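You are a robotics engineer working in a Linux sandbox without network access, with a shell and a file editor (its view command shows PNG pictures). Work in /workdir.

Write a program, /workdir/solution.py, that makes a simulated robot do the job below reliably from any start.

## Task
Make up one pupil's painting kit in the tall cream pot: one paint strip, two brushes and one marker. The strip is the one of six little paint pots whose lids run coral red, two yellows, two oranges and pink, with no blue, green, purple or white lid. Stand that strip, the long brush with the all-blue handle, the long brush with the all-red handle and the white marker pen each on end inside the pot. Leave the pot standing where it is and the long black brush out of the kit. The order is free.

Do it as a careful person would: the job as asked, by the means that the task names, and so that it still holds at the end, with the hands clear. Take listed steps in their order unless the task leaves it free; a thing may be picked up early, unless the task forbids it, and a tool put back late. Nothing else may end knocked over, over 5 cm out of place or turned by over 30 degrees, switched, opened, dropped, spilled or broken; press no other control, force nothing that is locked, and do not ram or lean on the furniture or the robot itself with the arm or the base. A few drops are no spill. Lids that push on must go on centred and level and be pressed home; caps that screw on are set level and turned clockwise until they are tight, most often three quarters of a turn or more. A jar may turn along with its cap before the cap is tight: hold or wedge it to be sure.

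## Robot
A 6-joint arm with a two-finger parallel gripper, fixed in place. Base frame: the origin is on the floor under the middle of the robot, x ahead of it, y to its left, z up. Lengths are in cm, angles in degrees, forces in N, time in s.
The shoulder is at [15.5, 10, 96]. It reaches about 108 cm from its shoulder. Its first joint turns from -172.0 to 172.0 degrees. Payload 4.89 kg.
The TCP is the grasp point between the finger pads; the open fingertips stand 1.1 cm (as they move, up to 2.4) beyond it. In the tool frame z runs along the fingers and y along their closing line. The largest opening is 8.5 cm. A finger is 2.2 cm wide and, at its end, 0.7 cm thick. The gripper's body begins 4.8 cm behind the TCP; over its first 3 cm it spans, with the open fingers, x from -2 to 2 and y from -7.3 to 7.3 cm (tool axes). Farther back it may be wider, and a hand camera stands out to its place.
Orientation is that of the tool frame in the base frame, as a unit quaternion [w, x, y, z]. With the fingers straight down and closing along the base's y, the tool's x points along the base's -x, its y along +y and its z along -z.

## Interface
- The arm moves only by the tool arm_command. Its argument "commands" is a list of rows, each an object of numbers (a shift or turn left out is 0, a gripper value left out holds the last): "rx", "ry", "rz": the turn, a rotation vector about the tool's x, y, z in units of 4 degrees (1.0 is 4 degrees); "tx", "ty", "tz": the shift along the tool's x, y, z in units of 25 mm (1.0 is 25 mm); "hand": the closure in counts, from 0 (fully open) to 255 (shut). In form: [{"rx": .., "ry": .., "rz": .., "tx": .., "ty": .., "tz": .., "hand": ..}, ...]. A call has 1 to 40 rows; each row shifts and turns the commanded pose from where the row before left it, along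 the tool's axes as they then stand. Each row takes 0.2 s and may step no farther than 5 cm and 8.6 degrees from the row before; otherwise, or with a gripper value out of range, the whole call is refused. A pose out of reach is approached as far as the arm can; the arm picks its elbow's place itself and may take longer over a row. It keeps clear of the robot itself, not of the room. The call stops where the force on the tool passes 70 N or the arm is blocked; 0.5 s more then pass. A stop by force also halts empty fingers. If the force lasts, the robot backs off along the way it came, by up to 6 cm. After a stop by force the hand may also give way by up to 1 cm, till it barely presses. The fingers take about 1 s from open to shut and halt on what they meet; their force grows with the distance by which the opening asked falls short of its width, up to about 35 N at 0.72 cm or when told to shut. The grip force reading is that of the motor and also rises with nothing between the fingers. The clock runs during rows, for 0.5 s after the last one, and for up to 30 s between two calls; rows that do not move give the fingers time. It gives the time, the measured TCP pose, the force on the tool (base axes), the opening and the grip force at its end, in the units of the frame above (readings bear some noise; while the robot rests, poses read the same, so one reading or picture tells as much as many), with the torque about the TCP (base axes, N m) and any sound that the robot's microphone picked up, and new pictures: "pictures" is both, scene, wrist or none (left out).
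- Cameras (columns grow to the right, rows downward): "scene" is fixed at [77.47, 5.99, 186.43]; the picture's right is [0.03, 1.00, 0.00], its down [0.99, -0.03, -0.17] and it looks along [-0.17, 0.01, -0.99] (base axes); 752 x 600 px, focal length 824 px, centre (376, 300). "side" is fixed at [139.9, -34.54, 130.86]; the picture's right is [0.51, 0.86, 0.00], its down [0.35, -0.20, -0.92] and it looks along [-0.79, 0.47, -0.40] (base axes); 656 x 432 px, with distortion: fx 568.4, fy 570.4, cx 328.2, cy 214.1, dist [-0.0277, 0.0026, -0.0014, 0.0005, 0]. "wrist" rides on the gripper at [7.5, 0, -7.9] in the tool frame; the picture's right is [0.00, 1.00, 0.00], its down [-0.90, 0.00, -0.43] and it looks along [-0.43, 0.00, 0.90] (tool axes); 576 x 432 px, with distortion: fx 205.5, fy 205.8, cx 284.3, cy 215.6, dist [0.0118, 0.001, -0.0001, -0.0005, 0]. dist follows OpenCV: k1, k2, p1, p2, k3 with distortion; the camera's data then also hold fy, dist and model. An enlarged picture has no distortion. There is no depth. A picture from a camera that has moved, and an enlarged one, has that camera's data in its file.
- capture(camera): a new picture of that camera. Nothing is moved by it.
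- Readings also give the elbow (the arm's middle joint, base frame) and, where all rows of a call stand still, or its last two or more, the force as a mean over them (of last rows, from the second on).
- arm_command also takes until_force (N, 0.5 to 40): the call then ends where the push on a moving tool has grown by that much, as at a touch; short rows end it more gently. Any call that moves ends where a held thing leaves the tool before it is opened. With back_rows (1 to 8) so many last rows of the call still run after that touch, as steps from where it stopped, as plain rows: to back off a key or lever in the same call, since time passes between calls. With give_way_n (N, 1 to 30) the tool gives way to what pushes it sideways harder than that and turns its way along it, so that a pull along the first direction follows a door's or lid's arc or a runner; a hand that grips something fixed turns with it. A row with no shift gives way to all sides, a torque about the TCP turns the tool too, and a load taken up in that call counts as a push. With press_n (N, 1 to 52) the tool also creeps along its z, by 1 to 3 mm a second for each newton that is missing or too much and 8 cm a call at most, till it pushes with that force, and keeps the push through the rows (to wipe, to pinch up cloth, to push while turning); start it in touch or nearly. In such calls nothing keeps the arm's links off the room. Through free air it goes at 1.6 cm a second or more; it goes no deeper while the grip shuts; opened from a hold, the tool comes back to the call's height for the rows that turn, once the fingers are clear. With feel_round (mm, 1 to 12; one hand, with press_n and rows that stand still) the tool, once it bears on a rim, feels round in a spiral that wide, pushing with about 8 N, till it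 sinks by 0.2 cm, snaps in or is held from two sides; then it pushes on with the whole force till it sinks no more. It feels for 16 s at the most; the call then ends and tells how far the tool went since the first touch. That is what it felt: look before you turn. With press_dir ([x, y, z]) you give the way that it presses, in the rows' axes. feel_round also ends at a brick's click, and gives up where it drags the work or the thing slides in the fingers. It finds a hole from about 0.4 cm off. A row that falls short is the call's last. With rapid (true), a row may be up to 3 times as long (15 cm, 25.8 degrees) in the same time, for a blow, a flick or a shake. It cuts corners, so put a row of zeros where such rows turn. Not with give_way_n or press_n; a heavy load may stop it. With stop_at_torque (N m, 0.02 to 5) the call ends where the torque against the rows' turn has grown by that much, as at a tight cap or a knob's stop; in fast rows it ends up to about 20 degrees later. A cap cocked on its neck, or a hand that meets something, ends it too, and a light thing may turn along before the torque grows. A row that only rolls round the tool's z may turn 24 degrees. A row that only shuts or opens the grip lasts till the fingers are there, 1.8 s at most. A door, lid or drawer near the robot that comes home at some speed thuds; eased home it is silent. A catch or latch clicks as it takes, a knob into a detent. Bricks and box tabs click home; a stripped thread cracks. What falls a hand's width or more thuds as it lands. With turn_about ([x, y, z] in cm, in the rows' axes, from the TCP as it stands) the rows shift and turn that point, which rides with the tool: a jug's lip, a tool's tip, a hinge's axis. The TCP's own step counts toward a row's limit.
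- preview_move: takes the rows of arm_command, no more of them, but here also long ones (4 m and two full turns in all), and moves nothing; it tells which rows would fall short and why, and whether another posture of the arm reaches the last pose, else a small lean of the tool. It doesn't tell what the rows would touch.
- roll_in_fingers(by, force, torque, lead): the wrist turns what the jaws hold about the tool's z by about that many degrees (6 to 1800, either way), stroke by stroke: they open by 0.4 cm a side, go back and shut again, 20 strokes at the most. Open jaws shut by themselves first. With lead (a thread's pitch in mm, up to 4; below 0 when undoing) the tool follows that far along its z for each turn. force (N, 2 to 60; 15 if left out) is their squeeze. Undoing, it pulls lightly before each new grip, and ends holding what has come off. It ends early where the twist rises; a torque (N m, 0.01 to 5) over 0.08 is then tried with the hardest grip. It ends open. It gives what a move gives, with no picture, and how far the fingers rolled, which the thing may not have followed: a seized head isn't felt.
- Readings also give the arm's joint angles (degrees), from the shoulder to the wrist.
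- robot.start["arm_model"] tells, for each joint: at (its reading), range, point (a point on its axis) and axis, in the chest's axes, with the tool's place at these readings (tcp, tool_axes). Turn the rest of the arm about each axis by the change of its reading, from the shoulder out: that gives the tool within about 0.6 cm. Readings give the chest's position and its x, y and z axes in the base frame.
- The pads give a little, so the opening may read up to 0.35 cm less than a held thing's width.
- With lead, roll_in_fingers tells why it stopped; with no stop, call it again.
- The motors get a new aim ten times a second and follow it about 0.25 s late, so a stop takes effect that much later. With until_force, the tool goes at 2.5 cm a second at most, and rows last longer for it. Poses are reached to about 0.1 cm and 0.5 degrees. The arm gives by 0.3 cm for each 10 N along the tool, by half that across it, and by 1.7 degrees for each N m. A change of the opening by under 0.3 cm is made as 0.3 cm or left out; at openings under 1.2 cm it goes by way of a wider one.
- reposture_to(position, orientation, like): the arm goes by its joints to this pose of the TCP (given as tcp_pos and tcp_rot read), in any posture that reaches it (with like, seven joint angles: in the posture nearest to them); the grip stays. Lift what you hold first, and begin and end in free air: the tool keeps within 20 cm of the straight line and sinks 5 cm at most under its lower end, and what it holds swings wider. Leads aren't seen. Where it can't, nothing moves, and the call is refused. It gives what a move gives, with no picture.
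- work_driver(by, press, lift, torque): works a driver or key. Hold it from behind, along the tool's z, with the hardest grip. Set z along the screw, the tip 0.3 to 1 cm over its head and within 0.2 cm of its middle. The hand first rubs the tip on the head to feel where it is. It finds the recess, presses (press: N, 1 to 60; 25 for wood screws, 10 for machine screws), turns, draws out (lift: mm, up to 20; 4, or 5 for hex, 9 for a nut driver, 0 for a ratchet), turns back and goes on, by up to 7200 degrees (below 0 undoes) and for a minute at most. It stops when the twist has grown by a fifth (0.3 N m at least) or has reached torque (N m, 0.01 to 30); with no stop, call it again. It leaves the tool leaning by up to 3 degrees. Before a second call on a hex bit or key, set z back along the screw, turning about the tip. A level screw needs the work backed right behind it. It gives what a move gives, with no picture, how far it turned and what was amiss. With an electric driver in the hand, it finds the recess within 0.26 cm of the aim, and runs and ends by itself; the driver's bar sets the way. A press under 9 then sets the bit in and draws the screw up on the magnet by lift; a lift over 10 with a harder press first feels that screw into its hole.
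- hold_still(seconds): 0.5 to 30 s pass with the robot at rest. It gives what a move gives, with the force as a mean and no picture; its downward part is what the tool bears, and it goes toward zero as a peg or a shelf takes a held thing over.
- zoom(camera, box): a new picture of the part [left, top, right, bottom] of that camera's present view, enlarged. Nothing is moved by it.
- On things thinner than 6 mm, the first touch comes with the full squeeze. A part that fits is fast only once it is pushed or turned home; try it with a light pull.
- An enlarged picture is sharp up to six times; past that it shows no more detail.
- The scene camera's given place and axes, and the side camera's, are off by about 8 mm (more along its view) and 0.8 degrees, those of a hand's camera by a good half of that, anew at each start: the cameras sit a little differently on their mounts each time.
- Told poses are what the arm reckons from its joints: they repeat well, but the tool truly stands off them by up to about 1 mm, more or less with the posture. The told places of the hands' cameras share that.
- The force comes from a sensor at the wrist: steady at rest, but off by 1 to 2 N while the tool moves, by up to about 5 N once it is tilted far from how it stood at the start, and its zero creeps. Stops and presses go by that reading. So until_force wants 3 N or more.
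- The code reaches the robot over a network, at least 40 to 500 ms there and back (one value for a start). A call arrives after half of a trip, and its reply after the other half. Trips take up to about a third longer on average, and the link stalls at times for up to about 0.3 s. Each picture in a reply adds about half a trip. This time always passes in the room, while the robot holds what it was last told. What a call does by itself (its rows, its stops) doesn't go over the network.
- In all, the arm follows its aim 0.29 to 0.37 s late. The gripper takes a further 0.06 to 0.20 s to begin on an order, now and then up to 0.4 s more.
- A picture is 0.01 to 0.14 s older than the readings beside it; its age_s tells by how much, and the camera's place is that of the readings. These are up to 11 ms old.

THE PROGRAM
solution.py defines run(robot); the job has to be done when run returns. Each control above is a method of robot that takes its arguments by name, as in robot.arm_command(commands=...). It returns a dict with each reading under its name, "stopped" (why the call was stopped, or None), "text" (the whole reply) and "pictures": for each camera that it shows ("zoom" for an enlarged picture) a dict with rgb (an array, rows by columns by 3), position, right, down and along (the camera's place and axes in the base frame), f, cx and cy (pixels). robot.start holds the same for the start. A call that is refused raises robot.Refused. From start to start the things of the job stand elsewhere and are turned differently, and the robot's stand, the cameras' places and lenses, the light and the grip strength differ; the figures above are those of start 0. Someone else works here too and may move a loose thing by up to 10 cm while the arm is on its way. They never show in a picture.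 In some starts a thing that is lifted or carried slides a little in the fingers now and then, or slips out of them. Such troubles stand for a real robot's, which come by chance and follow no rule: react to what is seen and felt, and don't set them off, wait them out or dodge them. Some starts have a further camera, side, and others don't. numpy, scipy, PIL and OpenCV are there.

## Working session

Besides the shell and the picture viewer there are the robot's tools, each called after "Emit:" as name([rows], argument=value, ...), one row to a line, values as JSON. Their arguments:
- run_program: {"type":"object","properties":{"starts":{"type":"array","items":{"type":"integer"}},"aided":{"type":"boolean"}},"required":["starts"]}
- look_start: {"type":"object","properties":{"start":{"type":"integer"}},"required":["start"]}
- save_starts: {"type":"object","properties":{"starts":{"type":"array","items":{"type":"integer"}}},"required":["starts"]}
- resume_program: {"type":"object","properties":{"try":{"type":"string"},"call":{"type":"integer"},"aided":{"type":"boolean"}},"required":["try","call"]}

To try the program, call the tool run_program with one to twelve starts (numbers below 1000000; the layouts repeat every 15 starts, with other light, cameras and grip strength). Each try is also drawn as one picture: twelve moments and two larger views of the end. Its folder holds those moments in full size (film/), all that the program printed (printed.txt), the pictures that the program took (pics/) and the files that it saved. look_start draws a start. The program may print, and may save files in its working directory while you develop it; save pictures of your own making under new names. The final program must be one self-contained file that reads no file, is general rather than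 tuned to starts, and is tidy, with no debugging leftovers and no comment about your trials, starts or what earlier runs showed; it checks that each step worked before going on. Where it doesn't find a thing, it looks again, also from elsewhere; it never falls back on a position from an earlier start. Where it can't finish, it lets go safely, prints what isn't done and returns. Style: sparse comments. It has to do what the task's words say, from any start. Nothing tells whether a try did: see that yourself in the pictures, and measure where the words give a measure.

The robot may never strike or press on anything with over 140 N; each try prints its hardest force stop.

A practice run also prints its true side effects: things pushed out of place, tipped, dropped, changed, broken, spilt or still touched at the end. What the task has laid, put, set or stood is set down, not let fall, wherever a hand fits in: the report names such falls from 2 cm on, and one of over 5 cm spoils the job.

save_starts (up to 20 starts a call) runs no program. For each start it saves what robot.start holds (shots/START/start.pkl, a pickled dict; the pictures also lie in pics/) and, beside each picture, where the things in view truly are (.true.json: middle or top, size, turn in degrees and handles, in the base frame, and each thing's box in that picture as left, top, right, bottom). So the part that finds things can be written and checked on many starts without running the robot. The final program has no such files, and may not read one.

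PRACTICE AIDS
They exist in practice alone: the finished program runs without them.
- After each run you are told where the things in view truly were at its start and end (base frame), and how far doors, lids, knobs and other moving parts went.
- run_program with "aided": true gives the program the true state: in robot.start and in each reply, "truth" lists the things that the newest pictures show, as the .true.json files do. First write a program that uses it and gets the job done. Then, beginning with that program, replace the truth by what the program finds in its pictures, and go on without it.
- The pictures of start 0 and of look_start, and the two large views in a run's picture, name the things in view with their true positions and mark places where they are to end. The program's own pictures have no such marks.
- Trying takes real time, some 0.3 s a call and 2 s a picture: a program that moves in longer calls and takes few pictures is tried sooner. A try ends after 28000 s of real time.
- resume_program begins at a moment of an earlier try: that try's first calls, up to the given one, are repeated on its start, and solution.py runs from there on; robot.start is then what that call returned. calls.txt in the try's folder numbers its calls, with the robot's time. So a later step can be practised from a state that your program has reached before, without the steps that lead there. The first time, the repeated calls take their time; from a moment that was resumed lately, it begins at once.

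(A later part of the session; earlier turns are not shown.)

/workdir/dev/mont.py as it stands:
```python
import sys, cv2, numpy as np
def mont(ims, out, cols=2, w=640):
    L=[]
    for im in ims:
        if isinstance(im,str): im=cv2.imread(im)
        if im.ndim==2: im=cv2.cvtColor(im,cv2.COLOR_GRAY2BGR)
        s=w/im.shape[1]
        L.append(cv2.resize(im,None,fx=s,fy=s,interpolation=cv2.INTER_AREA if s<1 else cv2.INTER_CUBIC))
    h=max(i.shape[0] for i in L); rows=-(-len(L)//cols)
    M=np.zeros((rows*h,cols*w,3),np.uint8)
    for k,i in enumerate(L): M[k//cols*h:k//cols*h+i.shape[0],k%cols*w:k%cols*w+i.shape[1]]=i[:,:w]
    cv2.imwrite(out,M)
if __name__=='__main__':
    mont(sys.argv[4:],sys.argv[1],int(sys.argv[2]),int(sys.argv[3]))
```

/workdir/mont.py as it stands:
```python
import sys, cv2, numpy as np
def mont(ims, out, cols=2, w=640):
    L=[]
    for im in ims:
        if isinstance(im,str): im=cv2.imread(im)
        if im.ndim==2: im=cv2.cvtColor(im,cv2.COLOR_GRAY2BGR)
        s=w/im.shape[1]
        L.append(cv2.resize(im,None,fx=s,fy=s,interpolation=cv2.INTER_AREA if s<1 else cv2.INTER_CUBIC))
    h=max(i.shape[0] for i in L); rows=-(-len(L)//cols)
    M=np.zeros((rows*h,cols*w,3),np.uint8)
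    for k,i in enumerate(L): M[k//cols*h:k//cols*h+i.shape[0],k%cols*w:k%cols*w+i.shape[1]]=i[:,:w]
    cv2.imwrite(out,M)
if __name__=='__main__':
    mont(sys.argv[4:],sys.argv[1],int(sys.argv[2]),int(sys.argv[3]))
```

Emit:
run_program(starts=[2018,2019,2020,2021,2022,2023,2024])

```text
start 2018: the program ran to its end; ended at 330 s after 161 calls; force stops 0; side effects: none; picture: runs/023_start2018/film.png
truly, at the start (base frame, cm): warm paint strip middle [65.4, 0.1, 75.8], turned -16.0 degrees; brush pot middle [66.2, 19.1, 80.0], turned 147.0 degrees; blue round brush middle [78.1, 31.5, 75.5], turned -130.0 degrees; red round brush middle [75.1, 34.2, 75.5], turned -130.0 degrees; white marker pen middle [60.2, -10.1, 75.7], turned 154.0 degrees; coral paint lid middle [58.6, 2.0, 76.7], turned to -0.0 degrees (shut 0.0, open 150.0); lemon paint lid middle [61.3, 1.2, 76.7], turned to -0.0 degrees (shut 0.0, open 150.0); yellow paint lid middle [64.0, 0.4, 76.7], turned to -0.0 degrees (shut 0.0, open 150.0); amber paint lid middle [66.7, -0.4, 76.7], turned to -0.0 degrees (shut 0.0, open 150.0); orange paint lid middle [69.5, -1.2, 76.7], turned to -0.0 degrees (shut 0.0, open 150.0); pink paint lid middle [72.2, -2.0, 76.7], turned to -0.0 degrees (shut 0.0, open 150.0); sponge middle [53.7, 28.3, 76.6]
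truly, at the end (base frame, cm): warm paint strip middle [65.8, 20.7, 83.4], turned 67.0 degrees; brush pot middle [66.2, 19.1, 80.0], turned 147.0 degrees; blue round brush middle [63.6, 18.6, 84.9], turned 172.0 degrees; red round brush middle [63.8, 17.8, 85.2], turned 166.0 degrees; white marker pen middle [68.2, 19.0, 82.6], turned 144.0 degrees; pink paint lid middle [66.0, 22.1, 90.4], turned to -0.0 degrees (shut 0.0, open 150.0); orange paint lid middle [65.6, 21.3, 87.7], turned to -0.0 degrees (shut 0.0, open 150.0); amber paint lid middle [65.3, 20.5, 85.0], turned to -0.0 degrees (shut 0.0, open 150.0); yellow paint lid middle [64.9, 19.7, 82.3], turned to -0.0 degrees (shut 0.0, open 150.0); lemon paint lid middle [64.6, 18.9, 79.6], turned to -0.0 degrees (shut 0.0, open 150.0); coral paint lid middle [64.2, 18.1, 76.9], turned to -0.0 degrees (shut 0.0, open 150.0); leaf canvas block middle [83.4, 11.3, 75.8], turned -47.0 degrees; sponge middle [53.7, 28.3, 76.6]; black round brush middle [72.1, 37.0, 75.5], turned -130.0 degrees; rubber stamp middle [58.0, 41.0, 78.9], turned -45.0 degrees; flower canvas block middle [96.2, 22.6, 75.8], turned -42.0 degrees
truly, parts that move: coral paint lid turns from 0 (shut) to 150 (open) degrees: -0 at the start, -0 to -0 on the way, -0 at the end; lemon paint lid turns from 0 (shut) to 150 (open) degrees: -0 at the start, -0 to -0 on the way, -0 at the end; yellow paint lid turns from 0 (shut) to 150 (open) degrees: -0 at the start, -0 to -0 on the way, -0 at the end; amber paint lid turns from 0 (shut) to 150 (open) degrees: -0 at the start, -0 to -0 on the way, -0 at the end; orange paint lid turns from 0 (shut) to 150 (open) degrees: -0 at the start, -0 to 0.2 on the way, -0 at the end; pink paint lid turns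 from 0 (shut) to 150 (open) degrees: -0 at the start, -0 to -0 on the way, -0 at the end; ink pad lid turns from 0 (shut) to 175 (open) degrees: 175 at the start, 175 to 175 on the way, 175 at the end
the kit stands in the pot

start 2019: the program ran to its end; ended at 373 s after 163 calls; force stops 0; side effects: none; picture: runs/023_start2019/film.png
truly, at the start (base frame, cm): warm paint strip middle [65.8, -6.6, 75.8], turned 46.0 degrees; brush pot middle [68.4, 7.2, 80.0], turned 87.0 degrees; blue round brush middle [78.1, 31.5, 75.5], turned -130.0 degrees; red round brush middle [76.5, 47.7, 75.5], turned 48.0 degrees; white marker pen middle [86.3, -33.0, 75.7], turned -95.0 degrees; coral paint lid middle [61.0, -11.7, 76.7], turned to -0.0 degrees (shut 0.0, open 150.0); lemon paint lid middle [62.9, -9.7, 76.7], turned to -0.0 degrees (shut 0.0, open 150.0); yellow paint lid middle [64.9, -7.6, 76.7], turned to -0.0 degrees (shut 0.0, open 150.0); amber paint lid middle [66.9, -5.6, 76.7], turned to -0.0 degrees (shut 0.0, open 150.0); orange paint lid middle [68.8, -3.6, 76.7], turned to -0.0 degrees (shut 0.0, open 150.0); pink paint lid middle [70.8, -1.5, 76.7], turned to -0.0 degrees (shut 0.0, open 150.0)
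truly, at the end (base frame, cm): warm paint strip middle [69.9, 7.4, 83.2], turned -151.0 degrees; brush pot middle [68.4, 7.2, 80.0], turned 87.0 degrees; blue round brush middle [66.2, 5.6, 85.3], turned -106.0 degrees; red round brush middle [71.1, 6.5, 85.2], turned 27.0 degrees; white marker pen middle [68.6, 9.2, 82.6], turned -85.0 degrees; coral paint lid middle [71.6, 8.6, 90.1], turned to -0.0 degrees (shut 0.0, open 150.0); lemon paint lid middle [70.6, 8.1, 87.5], turned to -0.0 degrees (shut 0.0, open 150.0); yellow paint lid middle [69.6, 7.5, 84.9], turned to -0.0 degrees (shut 0.0, open 150.0); amber paint lid middle [68.6, 7.0, 82.3], turned to -0.0 degrees (shut 0.0, open 150.0); orange paint lid middle [67.7, 6.5, 79.7], turned to -0.0 degrees (shut 0.0, open 150.0); pink paint lid middle [66.7, 5.9, 77.1], turned to -0.0 degrees (shut 0.0, open 150.0); leaf canvas block middle [83.4, 11.3, 75.8], turned -47.0 degrees; green jar lid middle [92.6, -10.6, 80.6], turned 0.0 degrees; green paint jar middle [92.6, -10.6, 78.0], turned 0.0 degrees; yellow jar lid middle [100.6, -4.4, 80.6], turned 9.0 degrees; yellow paint jar middle [100.6, -4.4, 78.0], turned 9.0 degrees
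truly, parts that move: coral paint lid turns from 0 (shut) to 150 (open) degrees: -0 at the start, -0 to -0 on the way, -0 at the end; lemon paint lid turns from 0 (shut) to 150 (open) degrees: -0 at the start, -0 to -0 on the way, -0 at the end; yellow paint lid turns from 0 (shut) to 150 (open) degrees: -0 at the start, -0 to -0 on the way, -0 at the end; amber paint lid turns from 0 (shut) to 150 (open) degrees: -0 at the start, -0 to -0 on the way, -0 at the end; orange paint lid turns from 0 (shut) to 150 (open) degrees: -0 at the start, -0 to -0 on the way, -0 at the end; pink paint lid turns from 0 (shut) to 150 (open) degrees: -0 at the start, -0 to -0 on the way, -0 at the end; ink pad lid turns from 0 (shut) to 175 (open) degrees: 175 at the start, 175 to 175 on the way, 175 at the end; dryer switch slides from 0 (shut) to 14 (open) mm: 0 at the start, 0 to 0 on the way, 0 at the end
the kit stands in the pot

start 2020: the program ran to its end; ended at 367 s after 188 calls; force stops 0; side effects: none; picture: runs/023_start2020/film.png
truly, at the start (base frame, cm): warm paint strip middle [64.0, -16.6, 75.8], turned -39.0 degrees; brush pot middle [71.6, 7.4, 80.0], turned 161.0 degrees; blue round brush middle [85.9, 20.9, 75.5], turned -150.0 degrees; red round brush middle [82.2, 27.2, 75.5], turned -130.0 degrees; white marker pen middle [86.2, -41.5, 75.7], turned 171.0 degrees; yellow paint lid middle [62.9, -15.8, 76.7], turned to -0.0 degrees (shut 0.0, open 150.0); amber paint lid middle [65.0, -17.6, 76.7], turned to -0.0 degrees (shut 0.0, open 150.0); lemon paint lid middle [60.7, -14.0, 76.7], turned to -0.0 degrees (shut 0.0, open 150.0); orange paint lid middle [67.2, -19.4, 76.7], turned to -0.0 degrees (shut 0.0, open 150.0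); coral paint lid middle [58.5, -12.2, 76.7], turned to -0.0 degrees (shut 0.0, open 150.0); pink paint lid middle [69.4, -21.2, 76.7], turned to -0.0 degrees (shut 0.0, open 150.0)
truly, at the end (base frame, cm): warm paint strip middle [73.1, 7.2, 83.2], turned -42.0 degrees; brush pot middle [71.6, 7.4, 80.0], turned 161.0 degrees; blue round brush middle [70.7, 9.9, 85.0], turned 87.0 degrees; red round brush middle [71.3, 6.2, 85.7], turned -24.0 degrees; white marker pen middle [71.4, 5.4, 82.6], turned -111.0 degrees; pink paint lid middle [74.3, 5.1, 89.9], turned to -0.0 degrees (shut 0.0, open 150.0); orange paint lid middle [73.5, 5.8, 87.3], turned to -0.0 degrees (shut 0.0, open 150.0); amber paint lid middle [72.7, 6.5, 84.7], turned to -0.0 degrees (shut 0.0, open 150.0); yellow paint lid middle [71.9, 7.2, 82.0], turned to -0.0 degrees (shut 0.0, open 150.0); lemon paint lid middle [71.1, 8.0, 79.4], turned to -0.0 degrees (shut 0.0, open 150.0); coral paint lid middle [70.3, 8.7, 76.8], turned to -0.0 degrees (shut 0.0, open 150.0); leaf canvas block middle [90.5, 4.3, 75.8], turned -47.0 degrees; sponge middle [60.8, 21.2, 76.6]; black round brush middle [79.1, 29.9, 75.5], turned -130.0 degrees; green jar lid middle [99.7, -17.7, 80.6], turned 0.0 degrees
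truly, parts that move: yellow paint lid turns from 0 (shut) to 150 (open) degrees: -0 at the start, -0 to -0 on the way, -0 at the end; amber paint lid turns from 0 (shut) to 150 (open) degrees: -0 at the start, -0 to -0 on the way, -0 at the end; lemon paint lid turns from 0 (shut) to 150 (open) degrees: -0 at the start, -0 to -0 on the way, -0 at the end; orange paint lid turns from 0 (shut) to 150 (open) degrees: -0 at the start, -0 to 0.3 on the way, -0 at the end; coral paint lid turns from 0 (shut) to 150 (open) degrees: -0 at the start, -0 to -0 on the way, -0 at the end; pink paint lid turns from 0 (shut) to 150 (open) degrees: -0 at the start, -0 to -0 on the way, -0 at the end; ink pad lid turns from 0 (shut) to 175 (open) degrees: 175 at the start, 175 to 175 on the way, 175 at the end
paint strip: it slipped out of the fingers
the kit stands in the pot

start 2021: the program ran to its end; ended at 325 s after 164 calls; force stops 0; side effects: none; picture: runs/023_start2021/film.png
truly, at the start (base frame, cm): warm paint strip middle [47.3, -3.5, 75.8], turned 58.0 degrees; brush pot middle [64.3, 16.3, 80.0], turned -37.0 degrees; blue round brush middle [81.7, 28.0, 75.5], turned -130.0 degrees; red round brush middle [78.6, 30.7, 75.5], turned -130.0 degrees; white marker pen middle [85.5, -36.4, 75.7], turned 59.0 degrees; index card middle [48.8, 36.1, 75.1], turned -135.0 degrees; sponge middle [57.3, 24.8, 76.6]; rubber stamp middle [61.5, 37.5, 78.9], turned -45.0 degrees; pink paint lid middle [51.1, 2.5, 76.7], turned to -0.0 degrees (shut 0.0, open 150.0); orange paint lid middle [49.6, 0.1, 76.7], turned to -0.0 degrees (shut 0.0, open 150.0); amber paint lid middle [48.1, -2.3, 76.7], turned to -0.0 degrees (shut 0.0, open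 150.0)
truly, at the end (base frame, cm): warm paint strip middle [65.6, 15.7, 83.2], turned 133.0 degrees; brush pot middle [64.3, 16.3, 80.0], turned -37.0 degrees; blue round brush middle [63.1, 13.8, 86.0], turned -66.0 degrees; red round brush middle [62.3, 14.3, 85.3], turned -91.0 degrees; white marker pen middle [64.3, 14.3, 82.6], turned 101.0 degrees; coral paint lid middle [67.3, 14.5, 90.0], turned to -0.0 degrees (shut 0.0, open 150.0); lemon paint lid middle [66.6, 15.3, 87.4], turned to -0.0 degrees (shut 0.0, open 150.0); yellow paint lid middle [65.8, 16.1, 84.8], turned to -0.0 degrees (shut 0.0, open 150.0); amber paint lid middle [65.1, 16.9, 82.2], turned to -0.0 degrees (shut 0.0, open 150.0); orange paint lid middle [64.3, 17.7, 79.6], turned to -0.0 degrees (shut 0.0, open 150.0); pink paint lid middle [63.6, 18.6, 77.0], turned to -0.0 degrees (shut 0.0, open 150.0); sponge middle [57.3, 24.8, 76.6]; leaf canvas block middle [87.0, 7.8, 75.8], turned -47.0 degrees; black round brush middle [75.6, 33.5, 75.5], turned -130.0 degrees; rubber stamp middle [61.5, 37.5, 78.9], turned -45.0 degrees
truly, parts that move: pink paint lid turns from 0 (shut) to 150 (open) degrees: -0 at the start, -0 to -0 on the way, -0 at the end; orange paint lid turns from 0 (shut) to 150 (open) degrees: -0 at the start, -0 to -0 on the way, -0 at the end; amber paint lid turns from 0 (shut) to 150 (open) degrees: -0 at the start, -0 to -0 on the way, -0 at the end; ink pad lid turns from 0 (shut) to 175 (open) degrees: 175 at the start, 175 to 175 on the way, 175 at the end; yellow paint lid turns from 0 (shut) to 150 (open) degrees: -0 at the start, -0 to -0 on the way, -0 at the end; lemon paint lid turns from 0 (shut) to 150 (open) degrees: -0 at the start, -0 to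 0.1 on the way, -0 at the end; coral paint lid turns from 0 (shut) to 150 (open) degrees: -0 at the start, -0 to -0 on the way, -0 at the end
the kit stands in the pot

start 2022: the program ran to its end; ended at 311 s after 162 calls; force stops 0; side effects: none; picture: runs/023_start2022/film.png
truly, at the start (base frame, cm): warm paint strip middle [57.5, 19.2, 75.8], turned -158.0 degrees; brush pot middle [51.5, 31.5, 80.0], turned 125.0 degrees; blue round brush middle [67.5, 49.2, 75.5], turned -130.0 degrees; red round brush middle [64.5, 51.9, 75.5], turned -130.0 degrees; white marker pen middle [82.8, -20.1, 75.7], turned 0.0 degrees; pink paint lid middle [50.9, 16.5, 76.7], turned to -0.0 degrees (shut 0.0, open 150.0); orange paint lid middle [53.5, 17.6, 76.7], turned to -0.0 degrees (shut 0.0, open 150.0); amber paint lid middle [56.1, 18.7, 76.7], turned to -0.0 degrees (shut 0.0, open 150.0); yellow paint lid middle [58.8, 19.8, 76.7], turned to -0.0 degrees (shut 0.0, open 150.0); green jar lid middle [82.0, 7.1, 80.6], turned 0.0 degrees; lemon paint lid middle [61.4, 20.8, 76.7], turned to -0.0 degrees (shut 0.0, open 150.0); coral paint lid middle [64.0, 21.9, 76.7], turned to -0.0 degrees (shut 0.0, open 150.0)
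truly, at the end (base frame, cm): warm paint strip middle [52.7, 30.6, 83.2], turned -56.0 degrees; brush pot middle [51.5, 31.5, 80.0], turned 125.0 degrees; blue round brush middle [49.7, 29.3, 85.8], turned -101.0 degrees; red round brush middle [49.1, 30.0, 85.7], turned -93.0 degrees; white marker pen middle [51.1, 29.7, 82.6], turned 73.0 degrees; pink paint lid middle [54.5, 29.3, 90.0], turned to -0.0 degrees (shut 0.0, open 150.0); orange paint lid middle [53.9, 30.2, 87.4], turned to -0.0 degrees (shut 0.0, open 150.0); amber paint lid middle [53.3, 31.0, 84.7], turned to -0.0 degrees (shut 0.0, open 150.0); yellow paint lid middle [52.7, 31.9, 82.1], turned to -0.0 degrees (shut 0.0, open 150.0); lemon paint lid middle [52.1, 32.7, 79.5], turned to -0.0 degrees (shut 0.0, open 150.0); coral paint lid middle [51.6, 33.6, 76.8], turned to -0.0 degrees (shut 0.0, open 150.0); leaf canvas block middle [72.8, 29.0, 75.8], turned -47.0 degrees; sponge middle [43.1, 46.0, 76.6]; black round brush middle [61.4, 54.7, 75.5], turned -130.0 degrees; rubber stamp middle [47.4, 58.7, 78.9], turned -45.0 degrees
truly, parts that move: pink paint lid turns from 0 (shut) to 150 (open) degrees: -0 at the start, -0 to -0 on the way, -0 at the end; orange paint lid turns from 0 (shut) to 150 (open) degrees: -0 at the start, -0 to -0 on the way, -0 at the end; amber paint lid turns from 0 (shut) to 150 (open) degrees: -0 at the start, -0 to -0 on the way, -0 at the end; yellow paint lid turns from 0 (shut) to 150 (open) degrees: -0 at the start, -0 to -0 on the way, -0 at the end; lemon paint lid turns from 0 (shut) to 150 (open) degrees: -0 at the start, -0 to -0 on the way, -0 at the end; coral paint lid turns from 0 (shut) to 150 (open) degrees: -0 at the start, -0 to -0 on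 the way, -0 at the end; ink pad lid turns from 0 (shut) to 175 (open) degrees: 175 at the start, 175 to 175 on the way, 175 at the end
the kit stands in the pot

start 2023: the program ran to its end; ended at 318 s after 163 calls; force stops 0; side effects: none; picture: runs/023_start2023/film.png
truly, at the start (base frame, cm): warm paint strip middle [75.3, -13.1, 75.8], turned 85.0 degrees; brush pot middle [66.8, 6.6, 80.0], turned 41.0 degrees; blue round brush middle [78.1, 31.5, 75.5], turned -130.0 degrees; red round brush middle [71.6, 43.6, 75.5], turned 36.0 degrees; white marker pen middle [70.8, -32.6, 75.7], turned -74.0 degrees; sponge middle [53.7, 28.3, 76.6]; rubber stamp middle [58.0, 41.0, 78.9], turned -45.0 degrees; index card middle [45.3, 39.6, 75.1], turned -135.0 degrees; ink pad lid middle [63.2, 48.5, 75.9], turned to 175.0 degrees (shut 0.0, open 175.0)
truly, at the end (base frame, cm): warm paint strip middle [68.3, 6.1, 83.4], turned 14.0 degrees; brush pot middle [66.8, 6.6, 80.0], turned 41.0 degrees; blue round brush middle [65.8, 4.3, 84.9], turned -100.0 degrees; red round brush middle [64.9, 4.7, 84.9], turned -104.0 degrees; white marker pen middle [67.4, 8.5, 82.6], turned -82.0 degrees; pink paint lid middle [69.6, 6.0, 90.5], turned to -0.0 degrees (shut 0.0, open 150.0); orange paint lid middle [68.8, 5.8, 87.7], turned to -0.0 degrees (shut 0.0, open 150.0); amber paint lid middle [68.1, 5.6, 85.0], turned to -0.0 degrees (shut 0.0, open 150.0); yellow paint lid middle [67.3, 5.4, 82.3], turned to -0.0 degrees (shut 0.0, open 150.0); lemon paint lid middle [66.5, 5.2, 79.6], turned to -0.0 degrees (shut 0.0, open 150.0); coral paint lid middle [65.8, 5.0, 76.9], turned to -0.0 degrees (shut 0.0, open 150.0); leaf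 canvas block middle [83.4, 11.3, 75.8], turned -47.0 degrees; green jar lid middle [92.6, -10.6, 80.6], turned 0.0 degrees; green paint jar middle [92.6, -10.6, 78.0], turned 0.0 degrees; yellow jar lid middle [100.6, -4.4, 80.6], turned 9.0 degrees
truly, parts that move: ink pad lid turns from 0 (shut) to 175 (open) degrees: 175 at the start, 175 to 175 on the way, 175 at the end; pink paint lid turns from 0 (shut) to 150 (open) degrees: -0 at the start, -0 to -0 on the way, -0 at the end; orange paint lid turns from 0 (shut) to 150 (open) degrees: -0 at the start, -0 to -0 on the way, -0 at the end; amber paint lid turns from 0 (shut) to 150 (open) degrees: -0 at the start, -0 to -0 on the way, -0 at the end; yellow paint lid turns from 0 (shut) to 150 (open) degrees: -0 at the start, -0 to -0 on the way, -0 at the end; lemon paint lid turns from 0 (shut) to 150 (open) degrees: -0 at the start, -0 to -0 on the way, -0 at the end; coral paint lid turns from 0 (shut) to 150 (open) degrees: -0 at the start, -0 to -0 on the way, -0 at the end; dryer switch slides from 0 (shut) to 14 (open) mm: 0 at the start, 0 to 0 on the way, 0 at the end
the kit stands in the pot

start 2024: the program ran to its end; ended at 357 s after 159 calls; force stops 0; side effects: none; picture: runs/023_start2024/film.png
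truly, at the start (base frame, cm): warm paint strip middle [84.5, -8.0, 75.8], turned -163.0 degrees; brush pot middle [74.5, 8.4, 80.0], turned 3.0 degrees; blue round brush middle [87.8, 28.7, 75.5], turned 45.0 degrees; red round brush middle [82.2, 34.2, 75.5], turned -130.0 degrees; white marker pen middle [78.9, -32.2, 75.7], turned -22.0 degrees; pink paint lid middle [77.7, -9.9, 76.7], turned to -0.0 degrees (shut 0.0, open 150.0); orange paint lid middle [80.4, -9.1, 76.7], turned to -0.0 degrees (shut 0.0, open 150.0); amber paint lid middle [83.1, -8.3, 76.7], turned to -0.0 degrees (shut 0.0, open 150.0)
truly, at the end (base frame, cm): warm paint strip middle [75.8, 7.5, 83.3], turned -69.0 degrees; brush pot middle [74.5, 8.5, 80.0], turned 4.0 degrees; blue round brush middle [74.8, 11.1, 84.9], turned 65.0 degrees; red round brush middle [73.2, 6.1, 85.0], turned -83.0 degrees; white marker pen middle [74.4, 6.7, 82.6], turned 88.0 degrees; pink paint lid middle [77.1, 6.1, 90.1], turned to -0.0 degrees (shut 0.0, open 150.0); orange paint lid middle [76.7, 7.0, 87.5], turned to -0.0 degrees (shut 0.0, open 150.0); amber paint lid middle [76.4, 7.9, 84.8], turned to -0.0 degrees (shut 0.0, open 150.0); yellow paint lid middle [76.0, 8.8, 82.2], turned to -0.0 degrees (shut 0.0, open 150.0); lemon paint lid middle [75.6, 9.7, 79.5], turned to -0.0 degrees (shut 0.0, open 150.0); coral paint lid middle [75.3, 10.6, 76.8], turned to -0.0 degrees (shut 0.0, open 150.0); leaf canvas block middle [90.5, 11.3, 75.8], turned -47.0 degrees; green jar lid middle [99.7, -10.6, 80.6], turned 0.0 degrees; green paint jar middle [99.7, -10.6, 78.0], turned 0.0 degrees; yellow jar lid middle [107.6, -4.4, 80.6], turned 9.0 degrees; sponge middle [60.8, 28.3, 76.6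]
truly, parts that move: pink paint lid turns from 0 (shut) to 150 (open) degrees: -0 at the start, -0 to 0.1 on the way, -0 at the end; orange paint lid turns from 0 (shut) to 150 (open) degrees: -0 at the start, -0 to 0.1 on the way, -0 at the end; amber paint lid turns from 0 (shut) to 150 (open) degrees: -0 at the start, -0 to -0 on the way, -0 at the end; lemon paint lid turns from 0 (shut) to 150 (open) degrees: -0 at the start, -0 to -0 on the way, -0 at the end; yellow paint lid turns from 0 (shut) to 150 (open) degrees: -0 at the start, -0 to -0 on the way, -0 at the end; coral paint lid turns from 0 (shut) to 150 (open) degrees: -0 at the start, -0 to -0 on the way, -0 at the end; ink pad lid turns from 0 (shut) to 175 (open) degrees: 175 at the start, 175 to 175 on the way, 175 at the end
the kit stands in the pot
```

View /workdir/runs/022_start2014/film.png

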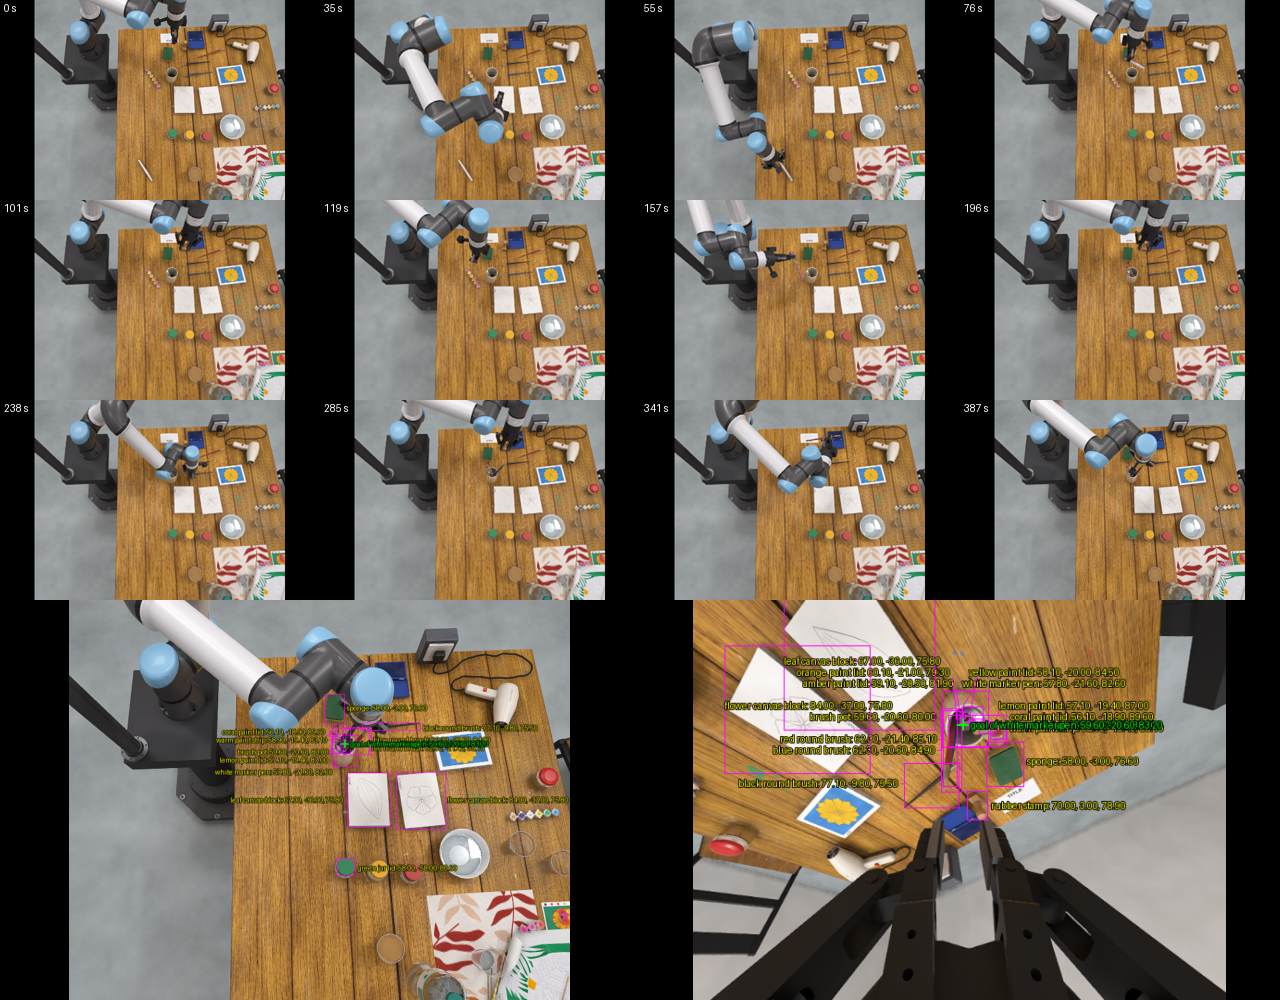

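```bash
cd /workdir; L=""; for d in runs/022_* runs/023_*; do L="$L $(ls $d/pics/*_zoom.png | sort -V | tail -2 | head -1)"; done; python3 dev/mont.py v/a.png 5 310 $L; cmp solution.py dev/final_v2.txt && echo same; for d in runs/022_* runs/023_*; do cmp -s $d/solution.py solution.py || echo differs $d; done; grep -n "open(\|pickle\|truth\|import " solution.py
```

```text
same
5:from contextlib import suppress
6:from dataclasses import dataclass
7:from functools import cached_property
8:from itertools import chain as chained, combinations, product
10:import cv2
11:import numpy as np
12:from scipy.optimize import least_squares
13:from scipy.spatial import ConvexHull, cKDTree
14:from scipy.spatial.transform import Rotation
```

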